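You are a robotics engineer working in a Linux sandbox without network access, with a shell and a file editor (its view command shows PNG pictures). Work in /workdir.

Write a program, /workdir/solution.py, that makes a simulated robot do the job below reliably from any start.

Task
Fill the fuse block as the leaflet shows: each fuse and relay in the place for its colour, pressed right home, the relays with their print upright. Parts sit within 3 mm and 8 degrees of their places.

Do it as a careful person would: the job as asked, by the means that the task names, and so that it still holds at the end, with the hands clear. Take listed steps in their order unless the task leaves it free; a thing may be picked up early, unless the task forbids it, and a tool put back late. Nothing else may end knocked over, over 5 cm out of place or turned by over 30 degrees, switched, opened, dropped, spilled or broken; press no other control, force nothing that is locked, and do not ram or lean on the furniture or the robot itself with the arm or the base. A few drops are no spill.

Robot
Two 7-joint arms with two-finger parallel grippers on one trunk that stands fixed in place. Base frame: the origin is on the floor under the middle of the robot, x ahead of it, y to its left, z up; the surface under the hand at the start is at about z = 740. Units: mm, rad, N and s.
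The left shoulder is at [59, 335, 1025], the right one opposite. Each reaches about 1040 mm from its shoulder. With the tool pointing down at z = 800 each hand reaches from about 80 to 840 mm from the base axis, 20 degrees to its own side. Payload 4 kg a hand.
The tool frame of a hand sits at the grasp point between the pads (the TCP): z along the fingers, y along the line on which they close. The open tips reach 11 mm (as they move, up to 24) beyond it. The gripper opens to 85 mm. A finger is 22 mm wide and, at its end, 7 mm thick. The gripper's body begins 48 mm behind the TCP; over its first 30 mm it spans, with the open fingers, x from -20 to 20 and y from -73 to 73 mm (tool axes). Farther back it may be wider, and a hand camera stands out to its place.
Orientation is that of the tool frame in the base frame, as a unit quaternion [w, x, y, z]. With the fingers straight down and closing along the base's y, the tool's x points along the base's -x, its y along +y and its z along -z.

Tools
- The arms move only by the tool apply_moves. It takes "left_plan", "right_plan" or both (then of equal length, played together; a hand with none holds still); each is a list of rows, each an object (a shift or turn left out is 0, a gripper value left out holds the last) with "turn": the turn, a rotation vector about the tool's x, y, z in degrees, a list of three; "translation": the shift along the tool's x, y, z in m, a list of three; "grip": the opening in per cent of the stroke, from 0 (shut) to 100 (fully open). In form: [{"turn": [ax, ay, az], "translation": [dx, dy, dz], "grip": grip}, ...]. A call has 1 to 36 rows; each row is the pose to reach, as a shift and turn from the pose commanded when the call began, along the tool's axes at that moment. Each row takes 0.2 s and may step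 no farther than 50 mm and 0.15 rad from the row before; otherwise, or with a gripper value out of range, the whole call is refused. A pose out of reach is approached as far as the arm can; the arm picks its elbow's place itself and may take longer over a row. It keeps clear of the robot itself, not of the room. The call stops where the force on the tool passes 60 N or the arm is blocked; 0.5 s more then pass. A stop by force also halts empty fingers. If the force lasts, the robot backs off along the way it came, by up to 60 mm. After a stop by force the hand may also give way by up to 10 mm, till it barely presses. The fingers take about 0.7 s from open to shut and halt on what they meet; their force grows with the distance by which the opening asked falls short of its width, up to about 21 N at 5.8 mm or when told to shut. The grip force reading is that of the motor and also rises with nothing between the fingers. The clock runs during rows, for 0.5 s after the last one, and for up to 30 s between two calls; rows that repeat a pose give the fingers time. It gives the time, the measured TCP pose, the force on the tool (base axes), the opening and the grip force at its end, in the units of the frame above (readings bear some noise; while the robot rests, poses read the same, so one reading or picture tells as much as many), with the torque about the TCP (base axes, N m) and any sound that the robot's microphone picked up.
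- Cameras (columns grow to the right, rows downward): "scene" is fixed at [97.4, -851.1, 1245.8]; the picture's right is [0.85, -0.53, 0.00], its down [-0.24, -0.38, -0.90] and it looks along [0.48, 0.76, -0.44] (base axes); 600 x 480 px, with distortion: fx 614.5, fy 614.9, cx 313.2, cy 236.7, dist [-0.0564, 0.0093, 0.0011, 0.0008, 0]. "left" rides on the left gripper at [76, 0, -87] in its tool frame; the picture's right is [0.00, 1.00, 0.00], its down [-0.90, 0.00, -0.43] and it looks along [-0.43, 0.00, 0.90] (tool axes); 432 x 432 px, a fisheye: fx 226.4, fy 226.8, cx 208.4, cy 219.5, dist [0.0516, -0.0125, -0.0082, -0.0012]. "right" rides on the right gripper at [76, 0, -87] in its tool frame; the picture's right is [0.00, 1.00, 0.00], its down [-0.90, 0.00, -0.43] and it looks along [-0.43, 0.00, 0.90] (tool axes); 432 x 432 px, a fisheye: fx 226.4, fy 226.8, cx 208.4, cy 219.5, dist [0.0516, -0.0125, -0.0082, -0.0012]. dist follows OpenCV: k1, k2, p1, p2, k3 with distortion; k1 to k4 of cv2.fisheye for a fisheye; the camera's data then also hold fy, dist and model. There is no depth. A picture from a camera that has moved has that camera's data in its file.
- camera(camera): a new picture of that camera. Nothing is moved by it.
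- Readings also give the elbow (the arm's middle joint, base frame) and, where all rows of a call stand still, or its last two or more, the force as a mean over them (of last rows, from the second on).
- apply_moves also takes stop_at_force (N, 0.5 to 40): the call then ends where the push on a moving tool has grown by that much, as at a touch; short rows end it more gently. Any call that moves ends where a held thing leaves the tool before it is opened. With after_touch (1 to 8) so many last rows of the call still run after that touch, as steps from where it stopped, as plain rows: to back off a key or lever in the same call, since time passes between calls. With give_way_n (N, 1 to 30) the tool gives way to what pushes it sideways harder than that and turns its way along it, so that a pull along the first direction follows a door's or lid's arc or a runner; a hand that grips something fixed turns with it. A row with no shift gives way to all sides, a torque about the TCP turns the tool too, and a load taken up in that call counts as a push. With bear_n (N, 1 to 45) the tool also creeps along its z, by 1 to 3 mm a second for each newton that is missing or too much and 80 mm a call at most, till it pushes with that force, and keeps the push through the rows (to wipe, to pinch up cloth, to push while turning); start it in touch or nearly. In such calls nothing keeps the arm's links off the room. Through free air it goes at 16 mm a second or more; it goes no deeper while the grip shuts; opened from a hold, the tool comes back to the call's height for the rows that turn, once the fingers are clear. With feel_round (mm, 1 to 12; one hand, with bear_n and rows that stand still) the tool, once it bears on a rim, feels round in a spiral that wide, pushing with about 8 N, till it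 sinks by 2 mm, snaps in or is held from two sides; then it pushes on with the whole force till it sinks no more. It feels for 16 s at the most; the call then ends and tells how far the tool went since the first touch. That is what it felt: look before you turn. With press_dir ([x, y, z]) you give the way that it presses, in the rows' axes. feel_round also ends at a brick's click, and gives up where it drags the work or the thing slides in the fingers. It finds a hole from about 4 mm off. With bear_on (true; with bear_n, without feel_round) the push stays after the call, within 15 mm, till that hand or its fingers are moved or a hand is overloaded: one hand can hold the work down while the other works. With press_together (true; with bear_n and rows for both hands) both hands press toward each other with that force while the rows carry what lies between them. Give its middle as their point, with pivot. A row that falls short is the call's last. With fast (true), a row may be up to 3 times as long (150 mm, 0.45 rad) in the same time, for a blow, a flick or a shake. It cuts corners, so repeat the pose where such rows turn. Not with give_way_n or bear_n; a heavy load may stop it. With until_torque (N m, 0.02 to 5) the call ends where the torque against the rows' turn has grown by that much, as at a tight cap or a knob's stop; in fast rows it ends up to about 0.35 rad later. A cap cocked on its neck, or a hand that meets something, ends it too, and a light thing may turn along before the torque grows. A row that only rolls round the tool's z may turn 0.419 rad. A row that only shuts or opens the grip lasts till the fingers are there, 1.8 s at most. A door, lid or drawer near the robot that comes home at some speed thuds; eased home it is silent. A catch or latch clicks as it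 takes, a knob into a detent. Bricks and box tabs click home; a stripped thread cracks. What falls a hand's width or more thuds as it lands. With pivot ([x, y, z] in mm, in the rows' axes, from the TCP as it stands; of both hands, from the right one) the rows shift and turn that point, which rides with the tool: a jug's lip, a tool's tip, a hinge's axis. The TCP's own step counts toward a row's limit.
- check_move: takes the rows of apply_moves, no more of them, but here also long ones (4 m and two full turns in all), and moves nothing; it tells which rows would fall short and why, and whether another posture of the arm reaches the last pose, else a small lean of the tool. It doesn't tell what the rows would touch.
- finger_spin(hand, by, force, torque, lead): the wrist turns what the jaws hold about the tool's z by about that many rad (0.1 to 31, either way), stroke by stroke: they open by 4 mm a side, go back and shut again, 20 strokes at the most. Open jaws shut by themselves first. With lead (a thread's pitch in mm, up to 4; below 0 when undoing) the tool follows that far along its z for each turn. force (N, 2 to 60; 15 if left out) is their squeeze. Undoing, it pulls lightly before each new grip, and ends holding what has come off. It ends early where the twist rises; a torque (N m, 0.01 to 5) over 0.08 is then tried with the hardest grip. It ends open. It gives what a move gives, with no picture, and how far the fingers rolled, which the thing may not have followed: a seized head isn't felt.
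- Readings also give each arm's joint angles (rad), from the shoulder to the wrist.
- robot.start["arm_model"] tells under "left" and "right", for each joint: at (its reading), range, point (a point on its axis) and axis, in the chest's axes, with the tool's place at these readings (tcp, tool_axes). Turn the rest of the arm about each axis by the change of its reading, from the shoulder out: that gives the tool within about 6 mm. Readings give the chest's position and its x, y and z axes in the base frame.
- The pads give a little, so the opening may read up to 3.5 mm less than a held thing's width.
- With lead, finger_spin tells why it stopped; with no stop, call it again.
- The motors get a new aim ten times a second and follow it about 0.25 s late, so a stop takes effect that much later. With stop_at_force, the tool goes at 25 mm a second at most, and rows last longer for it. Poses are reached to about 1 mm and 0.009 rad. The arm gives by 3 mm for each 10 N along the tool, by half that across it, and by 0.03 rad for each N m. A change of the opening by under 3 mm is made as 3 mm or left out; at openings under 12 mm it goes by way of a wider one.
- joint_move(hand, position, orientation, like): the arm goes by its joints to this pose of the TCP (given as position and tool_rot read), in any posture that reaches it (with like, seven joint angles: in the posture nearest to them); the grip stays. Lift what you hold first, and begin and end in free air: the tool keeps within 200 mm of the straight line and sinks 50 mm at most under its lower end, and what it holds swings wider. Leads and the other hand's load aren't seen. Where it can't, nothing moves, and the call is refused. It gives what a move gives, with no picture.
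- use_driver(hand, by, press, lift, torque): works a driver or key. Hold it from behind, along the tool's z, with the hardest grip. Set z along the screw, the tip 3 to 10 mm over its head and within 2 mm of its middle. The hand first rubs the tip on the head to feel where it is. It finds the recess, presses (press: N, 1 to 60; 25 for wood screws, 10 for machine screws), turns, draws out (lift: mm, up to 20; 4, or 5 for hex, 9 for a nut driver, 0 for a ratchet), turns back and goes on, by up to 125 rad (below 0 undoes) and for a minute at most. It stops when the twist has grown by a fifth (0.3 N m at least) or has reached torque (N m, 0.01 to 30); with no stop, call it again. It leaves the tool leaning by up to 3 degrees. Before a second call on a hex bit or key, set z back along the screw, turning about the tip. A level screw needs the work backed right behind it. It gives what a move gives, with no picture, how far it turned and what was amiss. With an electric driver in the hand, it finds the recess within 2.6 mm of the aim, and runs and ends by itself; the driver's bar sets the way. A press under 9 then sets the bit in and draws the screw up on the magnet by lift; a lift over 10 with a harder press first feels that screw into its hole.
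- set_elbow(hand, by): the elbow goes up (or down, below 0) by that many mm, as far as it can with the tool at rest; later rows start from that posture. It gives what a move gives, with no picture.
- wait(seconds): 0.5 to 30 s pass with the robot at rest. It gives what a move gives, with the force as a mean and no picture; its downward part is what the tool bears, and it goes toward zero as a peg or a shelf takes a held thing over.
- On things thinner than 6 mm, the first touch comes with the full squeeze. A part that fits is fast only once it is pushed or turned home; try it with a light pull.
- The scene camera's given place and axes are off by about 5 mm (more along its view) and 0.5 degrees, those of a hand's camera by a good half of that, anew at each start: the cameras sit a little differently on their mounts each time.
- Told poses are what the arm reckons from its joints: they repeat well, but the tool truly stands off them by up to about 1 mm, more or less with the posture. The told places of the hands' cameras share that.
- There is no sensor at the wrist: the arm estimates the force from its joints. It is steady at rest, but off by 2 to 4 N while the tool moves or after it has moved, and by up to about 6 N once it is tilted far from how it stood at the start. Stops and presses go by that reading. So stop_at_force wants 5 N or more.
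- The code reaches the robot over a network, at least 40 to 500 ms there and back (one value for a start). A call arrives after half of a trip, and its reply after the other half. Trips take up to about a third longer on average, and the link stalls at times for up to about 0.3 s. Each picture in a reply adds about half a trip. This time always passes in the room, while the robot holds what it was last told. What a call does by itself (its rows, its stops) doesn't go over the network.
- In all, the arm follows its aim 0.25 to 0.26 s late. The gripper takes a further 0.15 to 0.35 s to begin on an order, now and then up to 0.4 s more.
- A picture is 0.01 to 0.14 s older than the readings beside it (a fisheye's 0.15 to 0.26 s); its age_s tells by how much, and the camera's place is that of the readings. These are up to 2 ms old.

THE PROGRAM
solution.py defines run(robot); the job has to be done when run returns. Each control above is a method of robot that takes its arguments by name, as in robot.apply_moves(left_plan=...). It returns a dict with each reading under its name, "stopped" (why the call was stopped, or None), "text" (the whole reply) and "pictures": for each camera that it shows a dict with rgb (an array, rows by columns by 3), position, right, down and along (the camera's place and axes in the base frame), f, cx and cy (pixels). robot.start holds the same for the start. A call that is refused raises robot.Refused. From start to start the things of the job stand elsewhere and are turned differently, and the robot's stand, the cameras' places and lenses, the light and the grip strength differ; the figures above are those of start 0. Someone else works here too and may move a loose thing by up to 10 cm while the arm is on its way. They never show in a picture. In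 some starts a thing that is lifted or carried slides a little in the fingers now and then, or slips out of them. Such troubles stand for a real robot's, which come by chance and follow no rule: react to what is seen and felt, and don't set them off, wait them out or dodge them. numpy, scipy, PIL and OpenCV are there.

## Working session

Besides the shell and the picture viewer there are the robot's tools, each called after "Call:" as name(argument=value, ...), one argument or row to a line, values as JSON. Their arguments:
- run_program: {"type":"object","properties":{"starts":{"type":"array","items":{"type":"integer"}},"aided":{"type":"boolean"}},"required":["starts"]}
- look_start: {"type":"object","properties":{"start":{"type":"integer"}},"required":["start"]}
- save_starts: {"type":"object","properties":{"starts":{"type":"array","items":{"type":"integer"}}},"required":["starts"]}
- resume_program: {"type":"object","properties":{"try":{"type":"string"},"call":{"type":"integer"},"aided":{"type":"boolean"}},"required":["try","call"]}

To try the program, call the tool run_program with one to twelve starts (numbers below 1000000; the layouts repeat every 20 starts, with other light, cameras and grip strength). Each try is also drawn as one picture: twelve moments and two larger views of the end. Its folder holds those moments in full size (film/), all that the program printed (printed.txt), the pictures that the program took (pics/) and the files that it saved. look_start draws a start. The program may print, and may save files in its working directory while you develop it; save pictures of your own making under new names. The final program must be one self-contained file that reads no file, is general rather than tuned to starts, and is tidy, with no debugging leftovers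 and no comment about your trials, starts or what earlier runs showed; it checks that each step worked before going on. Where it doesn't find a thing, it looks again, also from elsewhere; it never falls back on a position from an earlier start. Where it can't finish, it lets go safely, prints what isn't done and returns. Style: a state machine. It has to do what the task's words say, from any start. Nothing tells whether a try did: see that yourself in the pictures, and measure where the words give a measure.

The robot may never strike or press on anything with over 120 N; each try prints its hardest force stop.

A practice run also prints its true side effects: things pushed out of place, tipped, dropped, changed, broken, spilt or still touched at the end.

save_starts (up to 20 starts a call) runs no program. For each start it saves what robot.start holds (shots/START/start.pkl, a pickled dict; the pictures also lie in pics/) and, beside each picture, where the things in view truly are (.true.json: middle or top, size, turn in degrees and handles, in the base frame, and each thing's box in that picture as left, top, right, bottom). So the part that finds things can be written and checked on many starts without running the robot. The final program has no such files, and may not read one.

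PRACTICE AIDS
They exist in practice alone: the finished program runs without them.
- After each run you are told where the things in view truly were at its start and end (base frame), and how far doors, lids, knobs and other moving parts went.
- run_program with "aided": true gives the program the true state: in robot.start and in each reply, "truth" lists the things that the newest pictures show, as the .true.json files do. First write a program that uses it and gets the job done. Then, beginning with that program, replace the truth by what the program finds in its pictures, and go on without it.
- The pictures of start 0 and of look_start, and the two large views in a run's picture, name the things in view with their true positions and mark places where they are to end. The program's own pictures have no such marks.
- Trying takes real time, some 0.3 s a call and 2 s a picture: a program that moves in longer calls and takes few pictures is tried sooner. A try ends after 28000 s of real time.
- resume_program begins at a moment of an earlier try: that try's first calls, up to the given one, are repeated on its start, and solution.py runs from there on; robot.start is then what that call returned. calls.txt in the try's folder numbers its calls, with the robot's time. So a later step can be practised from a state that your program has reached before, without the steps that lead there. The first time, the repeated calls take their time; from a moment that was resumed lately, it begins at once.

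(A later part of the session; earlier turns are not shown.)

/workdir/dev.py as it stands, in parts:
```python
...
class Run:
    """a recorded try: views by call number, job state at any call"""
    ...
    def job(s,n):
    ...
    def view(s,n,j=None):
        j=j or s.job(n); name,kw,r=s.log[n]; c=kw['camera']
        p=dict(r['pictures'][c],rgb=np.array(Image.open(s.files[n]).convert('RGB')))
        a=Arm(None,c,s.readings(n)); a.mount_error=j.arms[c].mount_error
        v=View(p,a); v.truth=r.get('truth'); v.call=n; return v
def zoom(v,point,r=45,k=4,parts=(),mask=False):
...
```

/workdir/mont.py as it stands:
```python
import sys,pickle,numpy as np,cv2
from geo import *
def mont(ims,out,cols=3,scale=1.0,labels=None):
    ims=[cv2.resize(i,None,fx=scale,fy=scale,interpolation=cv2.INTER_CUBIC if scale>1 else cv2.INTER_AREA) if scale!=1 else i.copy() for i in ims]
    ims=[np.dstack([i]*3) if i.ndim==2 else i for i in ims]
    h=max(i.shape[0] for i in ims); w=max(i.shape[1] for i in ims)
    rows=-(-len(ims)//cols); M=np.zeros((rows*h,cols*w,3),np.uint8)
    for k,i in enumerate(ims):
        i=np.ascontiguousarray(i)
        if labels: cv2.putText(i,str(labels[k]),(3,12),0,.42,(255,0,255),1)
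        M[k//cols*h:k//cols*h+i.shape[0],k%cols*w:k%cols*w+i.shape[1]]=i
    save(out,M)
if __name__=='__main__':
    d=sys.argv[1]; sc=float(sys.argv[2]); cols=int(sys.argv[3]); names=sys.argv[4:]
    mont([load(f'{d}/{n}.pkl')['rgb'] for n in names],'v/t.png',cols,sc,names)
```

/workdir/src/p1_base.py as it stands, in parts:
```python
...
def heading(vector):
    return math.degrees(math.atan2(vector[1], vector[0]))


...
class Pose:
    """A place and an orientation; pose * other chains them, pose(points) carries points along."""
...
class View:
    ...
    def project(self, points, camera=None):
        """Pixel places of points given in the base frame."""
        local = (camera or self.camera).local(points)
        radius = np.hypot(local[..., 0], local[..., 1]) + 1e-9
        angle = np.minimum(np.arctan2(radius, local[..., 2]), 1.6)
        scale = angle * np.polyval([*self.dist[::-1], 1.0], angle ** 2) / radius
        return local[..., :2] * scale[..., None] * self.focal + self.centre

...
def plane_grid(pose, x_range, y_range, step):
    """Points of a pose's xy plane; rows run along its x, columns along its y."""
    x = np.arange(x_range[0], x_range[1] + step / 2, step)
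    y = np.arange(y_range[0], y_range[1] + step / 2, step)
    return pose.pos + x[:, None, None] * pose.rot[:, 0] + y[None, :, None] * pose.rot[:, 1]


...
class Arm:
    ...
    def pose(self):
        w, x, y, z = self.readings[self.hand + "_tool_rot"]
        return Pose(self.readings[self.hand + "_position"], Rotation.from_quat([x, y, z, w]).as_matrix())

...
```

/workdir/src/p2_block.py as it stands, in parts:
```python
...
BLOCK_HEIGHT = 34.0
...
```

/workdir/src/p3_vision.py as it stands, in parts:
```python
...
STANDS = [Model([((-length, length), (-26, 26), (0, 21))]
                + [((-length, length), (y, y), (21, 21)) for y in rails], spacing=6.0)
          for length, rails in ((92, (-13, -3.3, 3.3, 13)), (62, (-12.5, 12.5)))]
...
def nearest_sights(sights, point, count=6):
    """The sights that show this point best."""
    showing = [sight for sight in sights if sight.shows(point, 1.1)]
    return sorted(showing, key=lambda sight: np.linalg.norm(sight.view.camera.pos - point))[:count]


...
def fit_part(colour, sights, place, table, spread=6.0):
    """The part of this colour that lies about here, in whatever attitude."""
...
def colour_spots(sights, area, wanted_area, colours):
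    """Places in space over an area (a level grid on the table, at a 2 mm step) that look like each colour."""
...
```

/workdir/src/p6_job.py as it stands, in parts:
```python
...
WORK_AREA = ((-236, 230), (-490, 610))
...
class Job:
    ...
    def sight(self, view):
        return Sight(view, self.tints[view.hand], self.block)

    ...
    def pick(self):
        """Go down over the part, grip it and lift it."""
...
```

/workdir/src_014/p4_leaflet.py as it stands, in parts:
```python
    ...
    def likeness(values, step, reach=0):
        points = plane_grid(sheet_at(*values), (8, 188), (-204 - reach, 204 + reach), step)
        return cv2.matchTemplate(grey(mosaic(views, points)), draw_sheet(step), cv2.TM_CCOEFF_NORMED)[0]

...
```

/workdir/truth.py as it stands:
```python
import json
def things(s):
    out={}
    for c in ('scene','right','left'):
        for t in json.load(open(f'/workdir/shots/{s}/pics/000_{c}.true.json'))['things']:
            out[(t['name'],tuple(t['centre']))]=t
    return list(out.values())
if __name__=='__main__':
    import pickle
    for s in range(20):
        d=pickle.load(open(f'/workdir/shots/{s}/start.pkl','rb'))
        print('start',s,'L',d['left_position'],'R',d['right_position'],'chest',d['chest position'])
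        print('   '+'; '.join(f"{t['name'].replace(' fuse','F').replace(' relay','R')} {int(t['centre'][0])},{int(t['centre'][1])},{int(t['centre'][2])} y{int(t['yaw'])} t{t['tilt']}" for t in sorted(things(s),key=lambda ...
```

```bash
cd /workdir && cat src/p3_vision.py
```

```text
# ------------------------------------------------------------------ colours and edges

FUSE_HUES = {"yellow": 50.0, "green": 135.0, "orange": 22.0, "red": 0.0, "blue": 220.0}
RELAY_COLOURS = ("grey", "white")
TABLE_COLOUR = np.float32([1.06, 1.0, 0.88])


def kind_of(colour):
    return "relay" if colour in RELAY_COLOURS else "fuse"


def ramp(values, start, end):
    """0 at start, 1 at end and beyond."""
    return np.clip((values - start) / (end - start), 0, 1)


def blurred(image, sigma):
    return cv2.GaussianBlur(image, (0, 0), sigma)


def tint_of(colours):
    """Red and blue against green, as logarithms."""
    logs = np.log(np.asarray(colours, np.float32) + 2)
    return logs[..., ::2] - logs[..., 1:2]


def table_tint(views, block):
    """The tint that the bare table has in these views, all of one camera."""
    points = plane_grid(block * Pose([0, 0, -BLOCK_HEIGHT]), (-210, -90), (-400, 400), 5.0)
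    return np.median(np.vstack([tint_of(values[seen]) for values, seen in (view.sample(points) for view in views)]), 0)


class Sight:
    """What a view shows: how like each colour every pixel is, and which way its edges run."""

    def __init__(self, view, tint, block):
        self.view = view
        self.on_block = view.silhouette(block(surface_points(BLOCK_BOXES[0], 30.0)))
        image = view.rgb.astype(np.float32)
        self.balanced = self._balance(blurred(image, 0.6), tint)
        self.likeness = {name: values * view.clear for name, values in self._likeness().items()}
        sharp = self._edges(image) * view.clear[..., None]
        self.edges = (blurred(sharp, 0.7), 2 * blurred(sharp, 1.8))

    def _balance(self, image, tint):
        """The picture in the light that falls on the table nearby."""
        table = (np.linalg.norm(tint_of(image) - tint, axis=-1) < 0.07) & (self.view.clear > 0) & ~self.on_block
        usual = np.exp([tint[0], 0, tint[1]]) * (np.median(image[table, 1]) if table.sum() > 500 else 130.0)
        weight = (table & (image[..., 1] > 0.5 * usual[1])).astype(np.float32)[..., None]
        small = blurred(cv2.resize(np.dstack([image * weight, weight]), None, fx=0.25, fy=0.25,
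                                   interpolation=cv2.INTER_AREA), 5)
        light = (small[..., :3] + 0.02 * usual) / (small[..., 3:] + 0.02)
        return image / cv2.resize(light.astype(np.float32), image.shape[1::-1]) * TABLE_COLOUR

    def _likeness(self):
        hue, saturation, value = cv2.split(cv2.cvtColor(self.balanced, cv2.COLOR_RGB2HSV))
        lit = ramp(value, 0.12, 0.25)

        def near(wanted, spread):
            return ramp(np.abs(wrap(hue - wanted)), 1.6 * spread, spread)

        like = {name: near(FUSE_HUES[name], spread) * ramp(saturation, least, least + 0.15) * lit
                for name, spread, least in (("yellow", 8, 0.33), ("green", 25, 0.2), ("red", 8, 0.25), ("blue", 20, 0.2))}
        like["orange"] = near(FUSE_HUES["orange"], 8) * ramp(saturation + 0.3 * value, 0.8, 0.95) * ramp(value, 0.3, 0.5)
        like["wood"] = near(27, 9) * ramp(saturation, 0.2, 0.3) * (1 - like["orange"])
        like["metal"] = ramp(saturation, 0.14, 0.08)
        like["grey"] = (ramp(saturation, 0.13, 0.07) * ramp(value, 1.3, 1.1)
                        * ramp(value - np.float32(0.3) * self.on_block, 0.25, 0.45))
        like["white"] = ramp(saturation, 0.17, 0.11) * ramp(value, 1.05, 1.2)
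        return like

    @staticmethod
    def _edges(image):
        """Edge strength against its surroundings, as a vector at twice the gradient's angle."""
        bright = image.mean(-1, keepdims=True)
        channels = blurred(2.5 * image - 1.5 * bright, 0.6) / (blurred(bright, 3)[..., None] + 15)
        dx, dy = (cv2.Scharr(channels, cv2.CV_32F, *order) / 32 for order in ((1, 0), (0, 1)))
        energy = (dx * dx + dy * dy).mean(-1)
        doubled = np.dstack([(dx * dx - dy * dy).mean(-1), 2 * (dx * dy).mean(-1)])
        return doubled / np.sqrt((energy + 1e-8) * (blurred(energy, 2.5) + 0.015 ** 2))[..., None]

    def pick(self, image, pixels):
        return cv2.remap(image, pixels.astype(np.float32), None, cv2.INTER_LINEAR)

    def around(self, colour, point):
        """How like the colour the picture is in a ring just outside a part at this point."""
        radius = 26 * self.view.focal[0] / np.linalg.norm(point - self.view.camera.pos)
        ring = self.view.project(point) + radius * np.array([level(turn)[:2] for turn in range(0, 360, 15)])
        return float(self.pick(self.likeness[colour], ring[None]).mean())

    def shows(self, point, slant=1.0):
        """Whether the point is in plain sight, at no more than this slant from below the camera."""
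        way = point - self.view.camera.pos
        return math.hypot(*way[:2]) < -slant * way[2] and bool(self.view.sample(point[None, None])[1][0, 0])


# ------------------------------------------------------------------ models

class Model:
    """A thing made of boxes and flat metal pins. The first box is its body, which is coloured and hides what is behind."""

    def __init__(self, boxes, spacing=3.0, pins=()):
        self.boxes = [np.array(box, float) for box in (*boxes, *pins)]
        self.body = self.boxes[0]
        self.pin_box = np.array([np.min(pins, (0, 2)), np.max(pins, (0, 2))]).T if pins else None
        self.outline = np.vstack([corners(box) for box in self.boxes])
        samples = []
        for box in self.boxes:
            for axis in np.flatnonzero(box[:, 1] > box[:, 0]):
                count = math.ceil(np.ptp(box[axis]) / spacing)
                marks = [sorted(set(ends)) for ends in box]
                marks[axis] = np.linspace(*box[axis], 2 * count + 1)[1::2]
                samples += [(*point, *np.eye(3)[axis] * np.ptp(box[axis]) / count) for point in itertools.product(*marks)]
        samples = np.unique(np.round(samples, 2), axis=0).astype(np.float32)
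        self.points, self.along = samples[:, :3], samples[:, 3:]
        self.lengths = np.linalg.norm(self.along, axis=1)
        self.inside = corners([low + (high - low) * np.array([0.12, 0.5, 0.88]) for low, high in self.body])
        self.metal = np.array([np.mean(pin, 1) + (0, 0, shift) for pin in pins for shift in (-1, 3)]).reshape(-1, 3)

    def hidden(self, points, eyes):
        """For each eye and point (in the model's frame), whether the body stands between them."""
        way = (eyes[:, None] - points + 1e-6).astype(np.float32).transpose(2, 0, 1)
        low, high = ((ends - points).T[:, None].astype(np.float32) / way for ends in (self.body + (0.3, -0.3)).T)
        return np.minimum(low, high).max(0).clip(0) < np.maximum(low, high).min(0)

    def evidence(self, colour, sights, places, rots, coarse=False):
        """For many poses at once: the length of edge found, the length in sight, and how well the colours fit."""
        count, edge_count = len(places), len(self.points)
        own = np.vstack([self.points, self.points + self.along / 4, self.inside, self.metal])
        world = places[:, None] + own @ rots.transpose(0, 2, 1)
        found, shown, paint, metal = np.zeros((4, count))
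        for sight in sights:
            camera = sight.view.camera.pos
            pixels = sight.view.project(world).astype(np.float32)
            starts, ends, inside, pins = np.split(pixels, np.cumsum([edge_count, edge_count, len(self.inside)]), 1)
            eyes = np.einsum("nji,nj->ni", rots, camera - places)
            du, dv = (ends - starts).transpose(2, 0, 1)
            squared = du * du + dv * dv + 1e-6
            edges = sight.pick(sight.edges[coarse], starts)
            weight = np.sqrt(squared) * ~self.hidden(self.points, eyes) * sight.pick(sight.view.clear, starts)
            weight *= 4 * np.linalg.norm(eyes, axis=1, keepdims=True) / sight.view.focal[0]
            found += (weight * (edges[..., 0] * (dv * dv - du * du) - edges[..., 1] * 2 * du * dv) / squared).sum(1)
            shown += weight.sum(1)
            paint += sight.pick(sight.likeness[colour], inside).mean(1)
            if len(self.metal):
                metal += ((sight.pick(sight.likeness["metal"], pins) - 0.4) * ~self.hidden(self.metal, eyes)).mean(1)
        return np.array([found, shown, paint, metal]) / len(sights)

    def score(self, colour, sights, places, rots, coarse=False):
        found, shown, paint, metal = self.evidence(colour, sights, places, rots, coarse)
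        return (found - 0.25 * shown) / (2 * np.ptp(self.body, 1).sum()) + paint + 0.15 * metal


def plates(middles, z_range):
    """Flat pins, each given as its middle's x and y and its sizes along them."""
    return [((x - size_x / 2, x + size_x / 2), (y - size_y / 2, y + size_y / 2), z_range)
            for x, y, size_x, size_y in middles]


# A part's frame lies in the middle of its body, with z toward the pins. In its socket x points to the far row.
PARTS = {"fuse": Model([((-14.5, 14.5), (-4, 4), (-10.8, 10.8))],
                       pins=plates([(-8.1, 0, 8, 0), (8.1, 0, 8, 0)], (10.8, 23.6))),
         "relay": Model([((-14, 14), (-14, 14), (-12.6, 12.6))],
                        pins=plates([(0, -8.4, 6.3, 0), (0, 8.4, 6.3, 0), (-8.4, 0, 6.3, 0), (8.4, 0, 0, 6.3)], (12.6, 24.4)))}
STANDS = [Model([((-length, length), (-26, 26), (0, 21))]
                + [((-length, length), (y, y), (21, 21)) for y in rails], spacing=6.0)
          for length, rails in ((92, (-13, -3.3, 3.3, 13)), (62, (-12.5, 12.5)))]


def climb(score, pose, steps, rounds=14):
    """The best pose near this one and its score, by trying ever finer shifts and turns.

    Each of the steps is a shift (mm) and a turn (degrees) in the base frame, about the pose's own place.
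    """
    random = np.random.default_rng(0)
    steps = np.asarray(steps, float)
    tries, size, best = 12 * len(steps), 1.0, -math.inf
    for _ in range(rounds):
        amounts = random.normal(size=(tries, len(steps))) * (random.random((tries, len(steps))) < 0.6)
        amounts[0] = 0
        moves = size * amounts @ steps
        places = pose.pos + moves[:, :3]
        rots = Rotation.from_rotvec(moves[:, 3:], degrees=True).as_matrix() @ pose.rot
        scores = score(places, rots)
        top = int(np.argmax(scores))
        pose, best = Pose(places[top], rots[top]), scores[top]
        size *= 0.6 if top == 0 else 0.9
    return pose, float(best)


SLIDING = np.diag([1.5, 1.5, 0, 0, 0, 4.0])[[0, 1, 5]]
FREE = np.diag([1.0, 1.0, 1.5, 5.0, 5.0, 3.0])


def nearest_sights(sights, point, count=6):
    """The sights that show this point best."""
    showing = [sight for sight in sights if sight.shows(point, 1.1)]
    return sorted(showing, key=lambda sight: np.linalg.norm(sight.view.camera.pos - point))[:count]


def likeness_from_above(sights, points, colours):
    """Mean likeness to each colour on a level grid, over the sights that look steeply onto it."""
    total = np.zeros((*points.shape[:2], len(colours)), np.float32)
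    weights = np.full(points.shape[:2], 0.3, np.float32)
    for sight in sights:
        camera = sight.view.camera.pos
        radius = camera[2] - points[0, 0, 2]
        weight = ramp(np.hypot(*(points - camera)[..., :2].transpose(2, 0, 1)), 1.1 * radius, 0.7 * radius)
        if not weight.any():
            continue
        window = ndimage.find_objects((weight > 0).astype(int))[0]
        pixels = sight.view.project(points[window])
        weight = weight[window] * sight.pick(sight.view.clear, pixels)
        weights[window] += weight
        total[window] += weight[..., None] * np.dstack([sight.pick(sight.likeness[name], pixels) for name in colours])
    return total / weights[..., None]


def find_stands(sights, area):
    """Model and pose of each wooden stand in an area, a level grid on the table at a 2 mm step."""
    wood = likeness_from_above(sights, area + (0, 0, 14), ["wood"])[..., 0] - 0.35
    guesses = []
    for model, yaw in itertools.product(STANDS, range(0, 180, 6)):
        local = np.abs(Pose(rot=about("z", yaw)).local(plane_grid(Pose(), (-112, 112), (-112, 112), 2.0)))
        outside = (local[..., :2] - model.body[:2, 1]).max(-1)
        kernel = np.select([outside < 0, outside < 12], [1 / (outside < 0).sum(), -0.4 / (outside < 0).sum()])
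        fit = cv2.filter2D(wood, -1, kernel.astype(np.float32), borderType=cv2.BORDER_REPLICATE)
        for cell in np.argwhere((fit > 0.25) & (fit == cv2.dilate(fit, np.ones((25, 25))))):
            guesses.append((fit[tuple(cell)] * model.body[0, 1] ** 0.3, model, Pose(area[tuple(cell)], about("z", yaw))))
    stands = []
    for _, model, pose in sorted(guesses, key=lambda guess: -guess[0]):
        if any(box_distance(other.local(pose(model.inside * (0.6, 0, 1))), taken.body).min() < 5 for taken, other in stands):
            continue
        seeing = nearest_sights(sights, pose.pos, 8)
        if seeing:
            stands.append(fit_stand(model, pose, seeing))
    return stands


def fit_stand(model, pose, sights):
    """Model and pose of the stand that lies about here; its edges tell which of the two kinds it is."""
    def settled(model, pose, size):
        return climb(lambda places, rots: model.score("wood", sights, places, rots, size > 1), pose,
                     SLIDING * (1, 1, 1, 1, 1, 0.3) * size, 8)[0]

    pose = settled(model, pose, 1.5)
    places = pose(np.outer(np.arange(-40, 41, 2), (1, 0, 0)))
    found, shown = np.array([each.evidence("wood", sights, places, np.tile(pose.rot, (len(places), 1, 1)))[:2]
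                             for each in STANDS]).transpose(1, 0, 2)
    kind, index = np.unravel_index(np.argmax(found - 0.25 * shown), found.shape)
    return STANDS[kind], settled(STANDS[kind], Pose(places[index], pose.rot), 0.5)


# ------------------------------------------------------------------ loose parts

PINS_DOWN = np.diag([1.0, -1.0, -1.0])
PINS_AHEAD = np.array([[0.0, 0, 1], [1, 0, 0], [0, 1, 0]])
# The ways in which a part can rest: its orientation, the turn after which it looks the same, and its least height.
ATTITUDES = {"fuse": [(about("y", 3) @ PINS_AHEAD, 360, 4.3), (PINS_DOWN, 180, 23.3),
                      (PINS_AHEAD @ about("z", 90), 360, 14.5)],
             "relay": [(PINS_AHEAD, 360, 14.0), (PINS_DOWN, 90, 24.4), (np.eye(3), 90, 12.6)]}
LEAST_SCORE = {"fuse": 0.65, "relay": 0.85}
SURE_SCORE = 1.15


class Part:
    """A loose fuse or relay, as last seen."""

    def __init__(self, colour, pose, score=0.0):
        self.colour, self.kind, self.pose, self.score = colour, kind_of(colour), pose, score
        self.model = PARTS[self.kind]
        self.size = np.ptp(self.model.body, 1)

    def __str__(self):
        return f"{self.colour} {self.kind}"

    @property
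    def pins(self):
        return self.pose.rot[:, 2]


def fit_part(colour, sights, place, table, spread=6.0):
    """The part of this colour that lies about here, in whatever attitude."""
    kind = kind_of(colour)
    model, guesses = PARTS[kind], []
    shifts = np.linspace(-spread, spread, 2 * round(spread / 3) + 1)
    for attitude, period, least in ATTITUDES[kind]:
        heights = table + least + np.arange(0, 50, 4.5)
        heights = heights[(heights > place[2] - 8 - model.body[1, 1]) & (heights < place[2] + 9)][:4]
        if not len(heights):
            continue
        poses = [(place[0] + x, place[1] + y, z, yaw)
                 for x, y, z, yaw in itertools.product(shifts, shifts, heights, range(0, period, 15))]
        places, yaws = np.array(poses)[:, :3], np.array(poses)[:, 3]
        rots = Rotation.from_euler("z", yaws[:, None], degrees=True).as_matrix() @ attitude
        scores = model.score(colour, sights[:4], places, rots, coarse=True)
        for sector in range(0, period, 90):
            top = np.argmax(np.where((yaws >= sector) & (yaws < sector + 90), scores, -math.inf))
            guesses.append((scores[top], Pose(places[top], rots[top])))
    guesses = sorted(guesses, key=lambda guess: -guess[0])[:5]
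    return max((refine_part(Part(colour, pose), sights, table) for _, pose in guesses), key=lambda part: part.score)


def at_rest(part):
    """The orientation nearest to a part's own in which it can rest, and its middle's height over what it rests on."""
    attitude, _, least = max(ATTITUDES[part.kind], key=lambda way: np.abs(way[0][2]) @ np.abs(part.pose.rot[2]))
    up = np.abs(attitude[2]) * np.sign(part.pose.rot[2] + 1e-9)
    if part.kind == "fuse" and abs(up[1]) > 0.9:
        up[2] = attitude[2, 2]
    least = part.model.pin_box[2, 1] if up[2] < -0.9 else part.model.body[2, 1] if up[2] > 0.9 else least
    return turned_onto(part.pose.rot @ up, UP) @ part.pose.rot, least


def refine_part(part, sights, table):
    """The same part, fitted closely. It may lean or lie raised only where the pictures clearly say so."""
    def score(places, rots, coarse=False):
        sunk = table - places[:, 2] - (rots[:, 2] @ part.model.outline.T).min(1)
        return part.model.score(part.colour, sights, places, rots, coarse) - 0.05 * (sunk - 0.5).clip(0)

    pose, _ = climb(lambda places, rots: score(places, rots, True), part.pose, FREE * 1.3, 5)
    leaning, best = climb(score, pose, FREE * 0.7, 9)
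    rot, least = at_rest(Part(part.colour, leaning))
    pose, level_best = climb(score, Pose(leaning.pos, rot), FREE[[0, 1, 2, 5]] * 0.6, 6)
    if level_best < best - 0.2 and turn_between(pose, leaning) > 5:
        pose, level_best = leaning, best
    if leaning.pos[2] < table + least + 6:
        ray = leaning.pos - np.mean([sight.view.camera.pos for sight in sights], 0)
        lowered = Pose(leaning.pos + ray * (table + least - leaning.pos[2]) / ray[2], rot)
        lying, lying_best = climb(score, lowered, SLIDING * 0.5, 6)
        if lying_best > level_best - 0.25:
            pose = lying
    return Part(part.colour, pose, best - 0.8 * np.mean([sight.around(part.colour, pose.pos) for sight in sights]))


def confirm_part(part, sights, table):
    """The part as these sights show it, at or close to its known place; None if it isn't there."""
    seen = refine_part(part, sights, table)
    if seen.score < max(0.8 * part.score, SURE_SCORE) or np.linalg.norm(seen.pose.pos - part.pose.pos) > 3:
        seen = max(seen, fit_part(part.colour, sights, part.pose.pos, table, 9), key=lambda option: option.score)
    return seen if seen.score > np.clip(0.6 * part.score, LEAST_SCORE[part.kind], SURE_SCORE) else None


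def fit_held(part, tool, held, sights):
    """A held part's pose in the tool's frame. It stays as reckoned unless it has clearly slid or turned between the pads."""
    reckoned = tool * held

    def score(places, rots, coarse=False):
        slid = np.linalg.norm(places - reckoned.pos, axis=1)
        return part.model.score(part.colour, sights, places, rots, coarse) - 0.01 * slid

    x, y, z = tool.rot.T
    steps = np.array([[*x, 0, 0, 0], [*z, 0, 0, 0], [0, 0, 0, *3 * y], [*0.3 * y, 0, 0, 0]])
    _, unmoved = climb(score, reckoned, 0.4 * steps, 4)
    pose, _ = climb(lambda places, rots: score(places, rots, True), reckoned, 2.5 * steps, 8)
    pose, best = climb(score, pose, 0.7 * steps, 10)
    if best < unmoved + 0.15:
        return held
    moved = tool.inverse() * pose
    return Pose(moved.pos * (1, 0, 1), moved.rot)


def find_roll(part, pose, sights, doubt):
    """By how much a relay's pose must be turned about its pins for them to match the sights.

    The pose as given is put at a disadvantage by the doubt.
    """
    scores = [climb(lambda places, rots: part.model.score(part.colour, sights, places, rots),
                    pose * Pose(rot=about("z", roll)), np.eye(6)[:3], 6)[1] for roll in range(0, 360, 90)]
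    note("rolls", np.round(np.array(scores) * 100))
    return 90 * int(np.argmax(np.subtract(scores, (doubt, 0, 0, 0))))


def is_seated(part, sight, block, socket):
    """Whether the sight shows the part's body in its place, and not the empty socket."""
    body = Model([part.model.body])
    _, score = climb(lambda places, rots: body.score(part.colour, [sight], places, rots), part.pose, np.eye(6)[:2], 6)
    note("seated", socket, round(score, 2))
    return score > 0.75 and not sight_sockets(sight.view, block, [socket], 4)


def relay_colour(part, sights):
    """Grey or white, by how bright the relay's upper face is against the table."""
    face = plane_grid(Pose(part.pose.pos + UP * 13), (-8, 8), (-8, 8), 4.0)
    values = [np.median(sight.pick(sight.balanced, sight.view.project(face)).mean(-1)) for sight in sights]
    return "white" if np.median(values) > 1.24 else "grey"


def find_parts(sights, area, wanted_area, counts, table, doubted):
    """What looks like loose parts in an area, with the colours to be counted. At doubted places it scores less."""
    found = []
    for colour, place, _ in sorted(colour_spots(sights, area, wanted_area, list(counts)), key=lambda spot: -spot[2]):
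        seeing = nearest_sights(sights, place)
        sure = [part for part in found if part.score > SURE_SCORE]
        if (len(seeing) >= 2 and sum(part.colour == colour for part in sure) < counts[colour]
                and all(box_distance(part.pose.local(place), part.model.body) > 3 for part in sure)):
            part = fit_part(colour, seeing, place, table)
            part.score -= 0.3 * sum(math.dist(part.pose.pos[:2], other[:2]) < 15 for other in doubted)
            if part.kind == "relay" and all(each in counts for each in RELAY_COLOURS):
                part.colour = relay_colour(part, seeing)
            found.append(part)
    return found


def best_parts(candidates, counts):
    """The most convincing of these parts: one at each place, and of each colour no more than its count."""
    parts = []
    for part in sorted(candidates, key=lambda part: -part.score):
        if (part.score > LEAST_SCORE[part.kind]
                and sum(other.colour == part.colour for other in parts) < counts[part.colour]
                and all(np.linalg.norm(other.pose.pos - part.pose.pos) > 9 for other in parts)):
            parts.append(part)
    return parts


def colour_spots(sights, area, wanted_area, colours):
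    """Places in space over an area (a level grid on the table, at a 2 mm step) that look like each colour."""
    heights = np.arange(4, 62, 7)
    layers = (likeness_from_above(sights, area + (0, 0, z), colours) for z in heights)
    volume = np.array([blurred(layer, 3.5) - blurred(layer, 14) for layer in layers])
    volume = volume.reshape(len(heights), *area.shape[:2], -1) * wanted_area[..., None]
    spots = []
    for index, colour in enumerate(colours):
        like, layer = volume[..., index].max(0), volume[..., index].argmax(0)
        cells = np.argwhere((like > 0.17) & (like == cv2.dilate(like, np.ones((15, 15)))))
        for row, column in sorted(cells, key=lambda cell: -like[tuple(cell)])[:6]:
            spots.append((colour, area[row, column] + (0, 0, heights[layer[row, column]]), like[row, column]))
    return spots
```

```bash
cd /workdir && cat src/p2_block.py src/p4_leaflet.py
```

```text
# ------------------------------------------------------------------ the block

# The block's frame lies in its top face, midway between the rows, with x toward the far row.
BLOCK_HEIGHT = 34.0
BLOCK_BOXES = [((-64, 56), (-140, 140), (-34, 0)), ((-70, 62), (-144, 144), (-34, -29)),
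               ((-16, 8), (-167, 167), (-34, -30)), ((-9, 1), (-162, 162), (-34, -26)),
               ((56, 98), (81, 102), (-34, -7))]
SOCKETS = [(kind, np.array([x, y, 0.0])) for x in (-29, 29)
           for kind, columns in (("fuse", (118, 87, 56, 25, -6)), ("relay", (-56, -110))) for y in columns]
SLOTS = {"fuse": [(-8.1, 0, 9.4, 2.2), (8.1, 0, 9.4, 2.2)],
         "relay": [(0, -8.4, 7.6, 2.2), (0, 8.4, 7.6, 2.2), (-8.4, 0, 7.6, 2.2), (8.4, 0, 2.2, 7.6)]}
SOCKET_SIZE = {"fuse": (33.0, 13.6), "relay": (32.0, 32.0)}


def draw_block(points):
    """Brightness of the empty block's top at these points of its frame."""
    x, y = points[..., 0], points[..., 1]
    image = np.full(x.shape, 55, np.float32)

    def paint(at_x, at_y, size_x, size_y, value):
        image[(np.abs(x - at_x) < size_x / 2) & (np.abs(y - at_y) < size_y / 2)] = value

    for kind, (at_x, at_y, _) in SOCKETS:
        size = np.array(SOCKET_SIZE[kind])
        paint(at_x, at_y, *size, 150)
        paint(at_x, at_y, *(size - 1), 90)
        paint(at_x - 25, at_y, 7, 27, 130)
        for dx, dy, size_x, size_y in SLOTS[kind]:
            paint(at_x + dx, at_y + dy, size_x + 1.2, size_y + 1.2, 130)
            paint(at_x + dx, at_y + dy, size_x, size_y, 15)
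    return image


def block_template(pose, x_range, y_range, step, blur):
    fine = 5
    pad = step * (fine - 1) / fine / 2
    image = draw_block(plane_grid(pose, np.add(x_range, (-pad, pad)), np.add(y_range, (-pad, pad)), step / fine))
    image = cv2.resize(image, None, fx=1 / fine, fy=1 / fine, interpolation=cv2.INTER_AREA)
    return cv2.GaussianBlur(image, (0, 0), blur)


SOCKET_TEMPLATES = {kind: block_template(Pose(middle), *np.outer(np.ceil(np.array(SOCKET_SIZE[kind]) / 2) + 2, (-1, 1)), 0.5, 0.3)
                    for kind, middle in SOCKETS[4:6]}


def grey(image):
    return np.asarray(image, np.float32).mean(-1)


def peak(scores):
    """Place (row, column) of the highest score, to a fraction of a cell, and that score."""
    row, column = np.unravel_index(np.argmax(scores), scores.shape)
    if not (0 < row < scores.shape[0] - 1 and 0 < column < scores.shape[1] - 1):
        return np.array([row, column], float), -1.0
    shift = [(a - c) / (2 * (a - 2 * b + c) - 1e-9)
             for a, b, c in (scores[row - 1:row + 2, column], scores[row, column - 1:column + 2])]
    return np.array([row, column]) + shift, float(scores[row, column])


def find_block(views, table):
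    """Rough pose of the block, from the pattern of its sockets; None if it isn't seen."""
    step, best, best_score = 2.0, None, 0.3

    def detail(image):
        image = np.log(image + 20)
        return np.clip(image - cv2.GaussianBlur(image, (0, 0), 5), -0.25, 0.25)

    points = plane_grid(Pose([0, 0, table + BLOCK_HEIGHT]), (150, 950), (-600, 600), step)
    maps = []
    for view in views:
        image, seen = view.sample(points)
        maps.append(detail(grey(image)) * cv2.erode(seen.astype(np.uint8), np.ones((5, 5))))
        maps[-1][::2, ::2] += 0.02
    upright = detail(block_template(Pose(), (-170, 170), (-170, 170), step, 0.8))
    middle = upright.shape[0] // 2
    for yaw in range(-30, 31, 3):
        extent = np.abs(corners(((-58, 58), (-134, 134), (0,))) @ about("z", yaw).T).max(0)[:2] // step
        rows, columns = (slice(middle - int(half), middle + int(half) + 1) for half in extent)
        turned = cv2.warpAffine(upright, cv2.getRotationMatrix2D((middle, middle), yaw, 1), upright.shape)
        template = turned[rows, columns]
        for image in maps:
            place, score = peak(cv2.matchTemplate(image, template, cv2.TM_CCOEFF_NORMED))
            if score > best_score:
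                best, best_score = Pose(points[0, 0] + [*(place + extent) * step, 0], about("z", yaw)), score
    return best


def sight_sockets(view, block, empty, reach):
    """The pixels at which this view shows the middles of the empty sockets, by socket number."""
    step, found = 0.5, {}
    for number in empty:
        kind, middle = SOCKETS[number]
        half_x, half_y = np.ceil(np.array(SOCKET_SIZE[kind]) / 2) + 2
        spot = block * Pose(middle)
        distance = np.linalg.norm(spot.pos - view.camera.pos)
        if view.camera.pos[2] - spot.pos[2] < 0.55 * distance:
            continue
        image, seen = view.sample(plane_grid(spot, (-half_x - reach, half_x + reach),
                                             (-half_y - reach, half_y + reach), step))
        border = int(reach / step)
        if not seen[border:-border, border:-border].all():
            continue
        blur = 0.9 * distance / view.focal[0] / step
        template = cv2.GaussianBlur(SOCKET_TEMPLATES[kind], (0, 0), blur)
        place, score = peak(cv2.matchTemplate(grey(image), template, cv2.TM_CCOEFF_NORMED))
        if score > 0.7:
            found[number] = view.project(spot([*(place * step - reach), 0]))
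    return found


def fit_block(views, block, empty, mount_error=None, reach=4.0):
    """The block's place and turn on its level, from its empty sockets; None if too few are seen.

    With mount_error, the camera's mounting error is fitted too, and returned along with the pose.
    """
    sights = [(view, sight_sockets(view, block, empty, reach)) for view in views]
    sights = [(view, np.array([SOCKETS[n][1] for n in found]), np.array(list(found.values())))
              for view, found in sights if found]
    if sum(len(pixels) for _, _, pixels in sights) < (2 if mount_error is None else 20):
        return None

    def placed(values):
        return block.nudged([values[0], values[1], 0, 0, 0, values[2]])

    def misses(values):
        pose, own = placed(values), values[3:]
        terms = [(view.project(pose(points), view.told.nudged(own) if len(own) else None) - pixels).ravel()
                 for view, points, pixels in sights]
        return np.concatenate(terms + [own * np.repeat([0.1, 1.0], len(own) // 2)])

    start = np.zeros(3) if mount_error is None else np.r_[np.zeros(3), mount_error]
    fit = least_squares(misses, start, loss="soft_l1", f_scale=0.5, diff_step=None, x_scale=1.0)
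    return placed(fit.x) if mount_error is None else (placed(fit.x), fit.x[3:])


# ------------------------------------------------------------------ the leaflet

# The sheet's frame lies in the middle of its foot line, with x up the slope and y to the left.
SHEET_SLOPE = 60.0
PLAN_MARKS = [(43.1 + 0.413 * x, -101.2 + 0.413 * y) for _, (x, y, _) in SOCKETS]
STEP_ICONS = [(267, y) for y in (10.5, -90.5, -191.5)] + [(178, y) for y in (111.5, 10.5, -90.5, -191.5)]
COLOURS = (*FUSE_HUES, *RELAY_COLOURS)


def mosaic(views, points):
    """The views blended on a grid of points, each mostly as the nearest camera shows it; plain where none does."""
    weights = 1e-9
    total = weights * np.median(views[0].rgb[views[0].clear > 0])
    for view in views:
        image, seen = view.sample(points)
        weight = (seen * (150 / np.linalg.norm(points - view.camera.pos, axis=-1)) ** 8)[..., None]
        total, weights = total + image * weight, weights + weight
    return (total / weights).astype(np.float32)


def draw_sheet(step):
    """Brightness of the sheet's lower part: two dark pictures of the block under a row of steps."""
    x, y, _ = plane_grid(Pose(), (8, 188), (-204, 204), step).transpose(2, 0, 1)
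    image = np.ones(x.shape, np.float32)
    image[(np.abs(x - 124) < 26) & (np.abs((y - 3) % 101 - 54) < 44)] = 0.6
    image[(np.abs(x - 41.9) < 26.7) & (np.abs(y + 101.1) < 59.7)] = 0.2
    image[(np.abs(x - 49.5 - 0.13 * (y - 101)) < 25) & (np.abs(y - 101 + 0.14 * (x - 49.5)) < 60)] = 0.2
    return blurred(image, 0.8)


def find_leaflet(views, block):
    """Pose of the leaflet's sheet, which stands behind the block; None if it isn't seen."""
    def sheet_at(x, y, yaw):
        return block * Pose([x, y, -BLOCK_HEIGHT], about("z", yaw) @ about("y", -SHEET_SLOPE))

    def likeness(values, step, reach=0):
        points = plane_grid(sheet_at(*values), (8, 188), (-204 - reach, 204 + reach), step)
        return cv2.matchTemplate(grey(mosaic(views, points)), draw_sheet(step), cv2.TM_CCOEFF_NORMED)[0]

    guesses = [(scores.max(), x, 4 * scores.argmax() - 140, yaw)
               for x, yaw in itertools.product(range(70, 211, 10), range(-12, 13, 4))
               for scores in [likeness((x, 0, yaw), 4, 140)]]
    start = np.array(max(guesses)[1:], float)
    fit = minimize(lambda values: -likeness(values, 2)[0], start, method="Nelder-Mead",
                   options={"initial_simplex": start + np.vstack([np.zeros(3), np.diag([4, 4, 2])]), "xatol": 0.1})
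    return sheet_at(*fit.x) if -fit.fun > 0.55 else None


def read_marks(views, sheet, marks, colours):
    """Which of the colours each printed mark has, each colour used once; None if that isn't clear."""
    paper = np.median(mosaic(views, plane_grid(sheet, (20, 75), (-30, 20), 3.0)), (0, 1))
    costs = []
    for x, y in marks:
        patch = mosaic(views, plane_grid(sheet, (x - 4, x + 4), (y - 4, y + 4), 0.5)).reshape(-1, 3) / paper
        strongest = patch[np.argsort(np.ptp(patch, axis=1) / (patch.max(1) + 0.2))[-len(patch) // 4:]].mean(0)
        hue, saturation, _ = cv2.cvtColor(strongest[None, None], cv2.COLOR_RGB2HSV)[0, 0]
        vivid = ramp(saturation, 0.15, 0.35)
        costs.append([abs(wrap(hue - FUSE_HUES[colour])) + 60 * (1 - vivid) if colour in FUSE_HUES
                      else 60 * vivid + 30 * abs(np.median(patch) - (colour == "white")) for colour in colours])
    rows, columns = linear_sum_assignment(costs)
    return [colours[n] for n in columns] if np.array(costs)[rows, columns].max() < 30 else None


def read_leaflet(views, sheet):
    """The sockets to fill, as (number, colour) in the order of the steps; None if it can't be read."""
    plan = read_marks(views, sheet, PLAN_MARKS, 2 * COLOURS)
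    steps = read_marks(views, sheet, STEP_ICONS, COLOURS)
    if not plan or not steps or any(kind_of(colour) != kind for colour, (kind, _) in zip(plan, SOCKETS)):
        return None
    return sorted(enumerate(plan), key=lambda job: steps.index(job[1]))
```

```bash
cd /workdir && grep -v '^   \[' runs/015_start9/notes.txt | cut -c1-200 | head -60; cat runs/015_start9/printed.txt | head -20; ls runs/015_start9 | head -20
```

```text
find_block t0 n0 
calibrate t17.8 n7 
read_leaflet t30.5 n17 
calibrate t43.4 n25 
survey t76.8 n38 
choose t135.6 n88 
approach t135.6 n88 yellow s8 at [443.6  99.1 744.9] pins [ 6.  8. -1.] sc 1.19 pass right cost 1.4 op 41.0 h 50
pick t173.5 n94 yellow s8 at [444.3 100.  744.9] pins [ 7.  8. -1.] sc 2.59 pass right cost 1.4 op 41.0 h 49
hand_over t178.8 n97 yellow s8 at [444.3 100.  744.9] pins [ 7.  8. -1.] sc 2.59 held [-5.7  0.  20. ] [57. -0.  3.]
inspect t200.7 n111 yellow s8 at [444.3 100.  744.9] pins [ 7.  8. -1.] sc 2.59 held [ 0.7  0.  19.6] [ 0.  0. 57.]
insert t202.0 n114 yellow s8 at [444.3 100.  744.9] pins [ 7.  8. -1.] sc 2.59 held [ 0.7  0.  19.6] [ 0.  0. 57.]
verify t221.2 n124 yellow s8 at [444.3 100.  744.9] pins [ 7.  8. -1.] sc 2.59
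seated 8 1.47
choose t221.2 n125 
survey t221.2 n125 yellow s2 at [657.4 117.5 784.8] pins [  0.   0. -10.] sc 2.59
choose t279.0 n174 
survey t279.0 n174 yellow s2 at [657.4 117.5 784.8] pins [  0.   0. -10.] sc 2.59
choose t370.8 n236 
survey t370.8 n236 yellow s2 at [657.4 117.5 784.8] pins [  0.   0. -10.] sc 2.59
choose t472.8 n298 
finish t472.8 n298 yellow s2 at [657.4 117.5 784.8] pins [  0.   0. -10.] sc 2.59
to fill: 2 yellow, 8 yellow, 0 green, 10 green, 3 orange, 7 orange, 4 red, 9 red, 1 blue, 11 blue, 6 grey, 12 grey, 5 white, 13 white
no yellow fuse is known that can be taken
no yellow fuse is known that can be taken
no yellow fuse is known that can be taken
no yellow fuse is known that can be taken
not done: the yellow fuse of socket 2, the green fuse of socket 0, the green fuse of socket 10, the orange fuse of socket 3, the orange fuse of socket 7, the red fuse of socket 4, the red fuse of socket 9, the blue fuse of socket 1, the blue fuse of socket 11, the grey relay of socket 6, the grey relay of socket 12, the white relay of socket 5, the white relay of socket 13
calls 298 sim 472.8 real 842 cpu 199
calls.txt
film
film.png
log.pkl
notes.txt
pics
printed.txt
resume.pkl
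solution.py
states.pkl
```

```bash
cd /workdir && export OMP_NUM_THREADS=1 OPENBLAS_NUM_THREADS=1 && cat > t31.py <<'E'
from dev import *
r=Run('015_start9')
for n in (89,175,237):
    j=r.job(n)
    print(n,[(p.colour,np.round(p.pose.pos),round(p.score,2)) for p in j.parts if p.colour in('yellow','green')])
    print([(STANDS.index(m),np.round(p.pos),round(heading(p.rot[:,0]))) for m,p in j.stands])
j=r.job(175)
V=[r.view(n,j) for n in r.files if 125<n<=174]
P=np.array([447,262,745.])
V=sorted(V,key=lambda v:np.linalg.norm(v.camera.pos-P))[:6]
for t in V[0].truth: 
    print(t) if 'yellow' in str(t) or 'stand' in str(t) else None
mont([zoom(v,P,70,3) for v in V],'v/t.png',3,1)
E
python3 t31.py
```

```text
89 [('green', array([461., 311., 745.]), np.float64(2.1)), ('yellow', array([444.,  99., 745.]), np.float64(1.19)), ('green', array([628., 284., 773.]), np.float64(1.12))]
[(1, array([ 501., -132.,  741.]), 109), (0, array([539., 337., 741.]), 92), (0, array([624., 320., 741.]), 96), (1, array([ 667., -262.,  741.]), 102)]
175 [('green', array([461., 311., 745.]), np.float64(2.09)), ('green', array([628., 284., 773.]), np.float64(1.21))]
[(1, array([ 501., -132.,  741.]), 109), (0, array([539., 336., 741.]), 92), (0, array([624., 320., 741.]), 96), (1, array([ 667., -262.,  741.]), 102)]
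237 [('green', array([461., 311., 745.]), np.float64(2.04)), ('green', array([628., 284., 772.]), np.float64(1.1))]
[(0, array([539., 337., 741.]), 92), (1, array([ 501., -132.,  741.]), 109), (0, array([624., 320., 741.]), 96), (1, array([ 668., -262.,  741.]), 102)]
{'name': 'yellow fuse', 'centre': [447.0, 262.0, 744.0], 'size': [9.0, 29.0, 34.0], 'yaw': 81.0, 'tilt': 87, 'foot_top_z': [738.0, 749.0]}
{'name': 'yellow fuse', 'centre': [658.0, 117.0, 778.0], 'size': [9.0, 29.0, 34.0], 'yaw': -90.0, 'tilt': 0, 'foot_top_z': [761.0, 796.0]}
{'name': 'fuse stand', 'centre': [540.0, 337.0, 750.0], 'size': [184.0, 52.0, 21.0], 'yaw': -88.0, 'tilt': 0, 'foot_top_z': [740.0, 761.0]}
{'name': 'fuse stand', 'centre': [625.0, 320.0, 750.0], 'size': [184.0, 52.0, 21.0], 'yaw': -84.0, 'tilt': 0, 'foot_top_z': [740.0, 761.0]}
```

View /workdir/v/t.png

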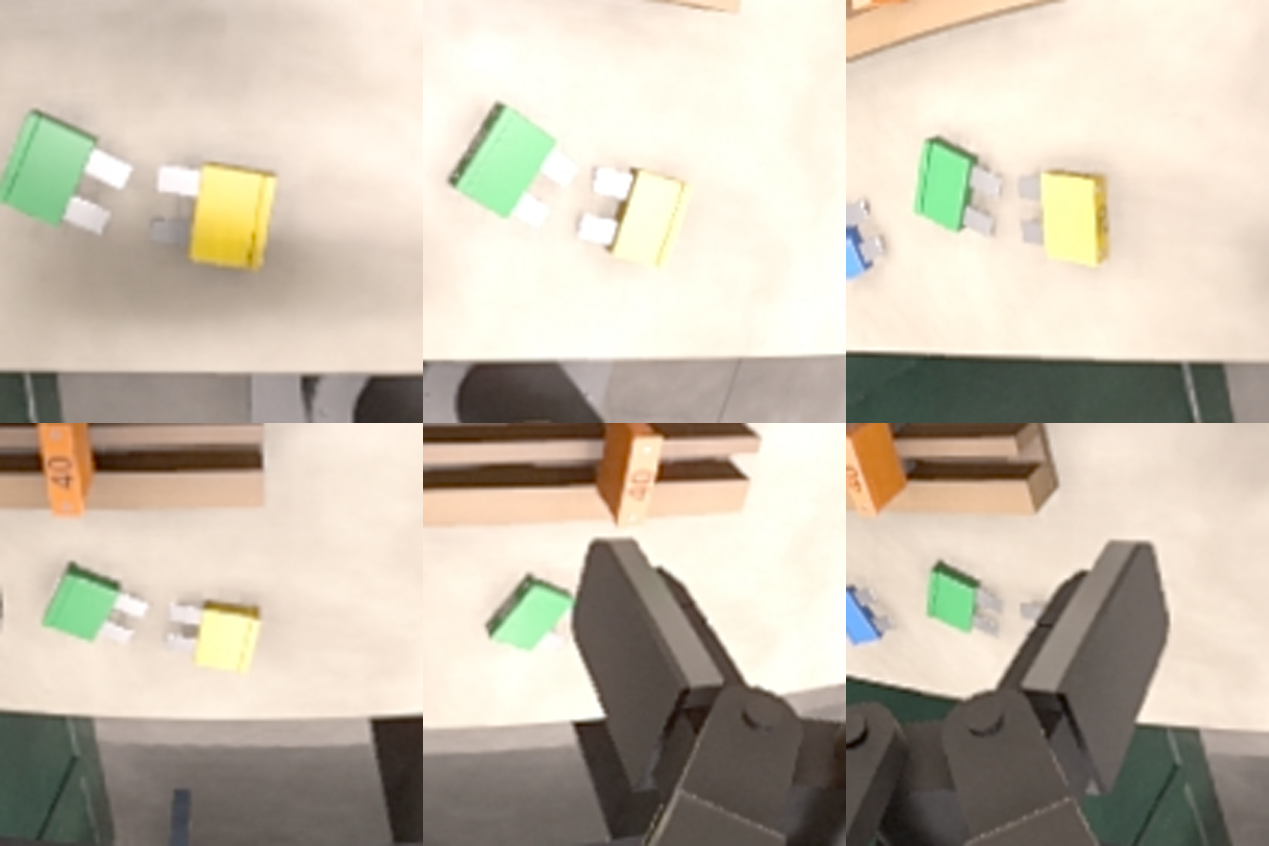

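```bash
cd /workdir && export OMP_NUM_THREADS=1 OPENBLAS_NUM_THREADS=1 && cat > t31.py <<'E'
from dev import *
r=Run('015_start9')
j=r.job(175)
V=[r.view(n,j) for n in r.files if 125<n<=174]
P=np.array([446,256,748.])
S=[j.sight(v) for v in V]
see=nearest_sights(S,P)
for s in see:
    px=s.view.project(plane_grid(Pose(P),(-6,6),(-4,4),2.))
    raw=s.pick(s.view.rgb.astype('float32'),px).mean((0,1)); b=s.pick(s.balanced,px).mean((0,1))
    print(s.view.call,raw,b,cv2.cvtColor(b[None,None],cv2.COLOR_RGB2HSV)[0,0],s.pick(s.likeness['yellow'],px).mean())
area = plane_grid(j.block * Pose([0, 0, -BLOCK_HEIGHT]), *WORK_AREA, 2.0)
print(colour_spots(S,area,np.ones(area.shape[:2],bool),['yellow']))
p=fit_part('yellow',see,P,j.table); print(p.pose.pos,p.score)
E
python3 t31.py
```

```text
137 [251.2  213.91  66.48] [1.3  1.17 0.35] [51.78  0.73  1.3 ] 0.976789
139 [254.79 254.74 216.85] [1.09 1.07 0.89] [54.91  0.18  1.09] 0.0
127 [254.58 254.61 135.4 ] [1.1  1.13 0.6 ] [63.83  0.47  1.13] 0.0
135 [254.65 254.7  162.62] [1.18 1.25 0.79] [68.32  0.37  1.25] 0.0
[('yellow', array([658.37, 118.48, 779.65]), np.float32(0.4426034)), ('yellow', array([458.29, 256.37, 800.65]), np.float32(0.3117375))]
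[445.8  255.51 744.95] 1.5032734552993303
```

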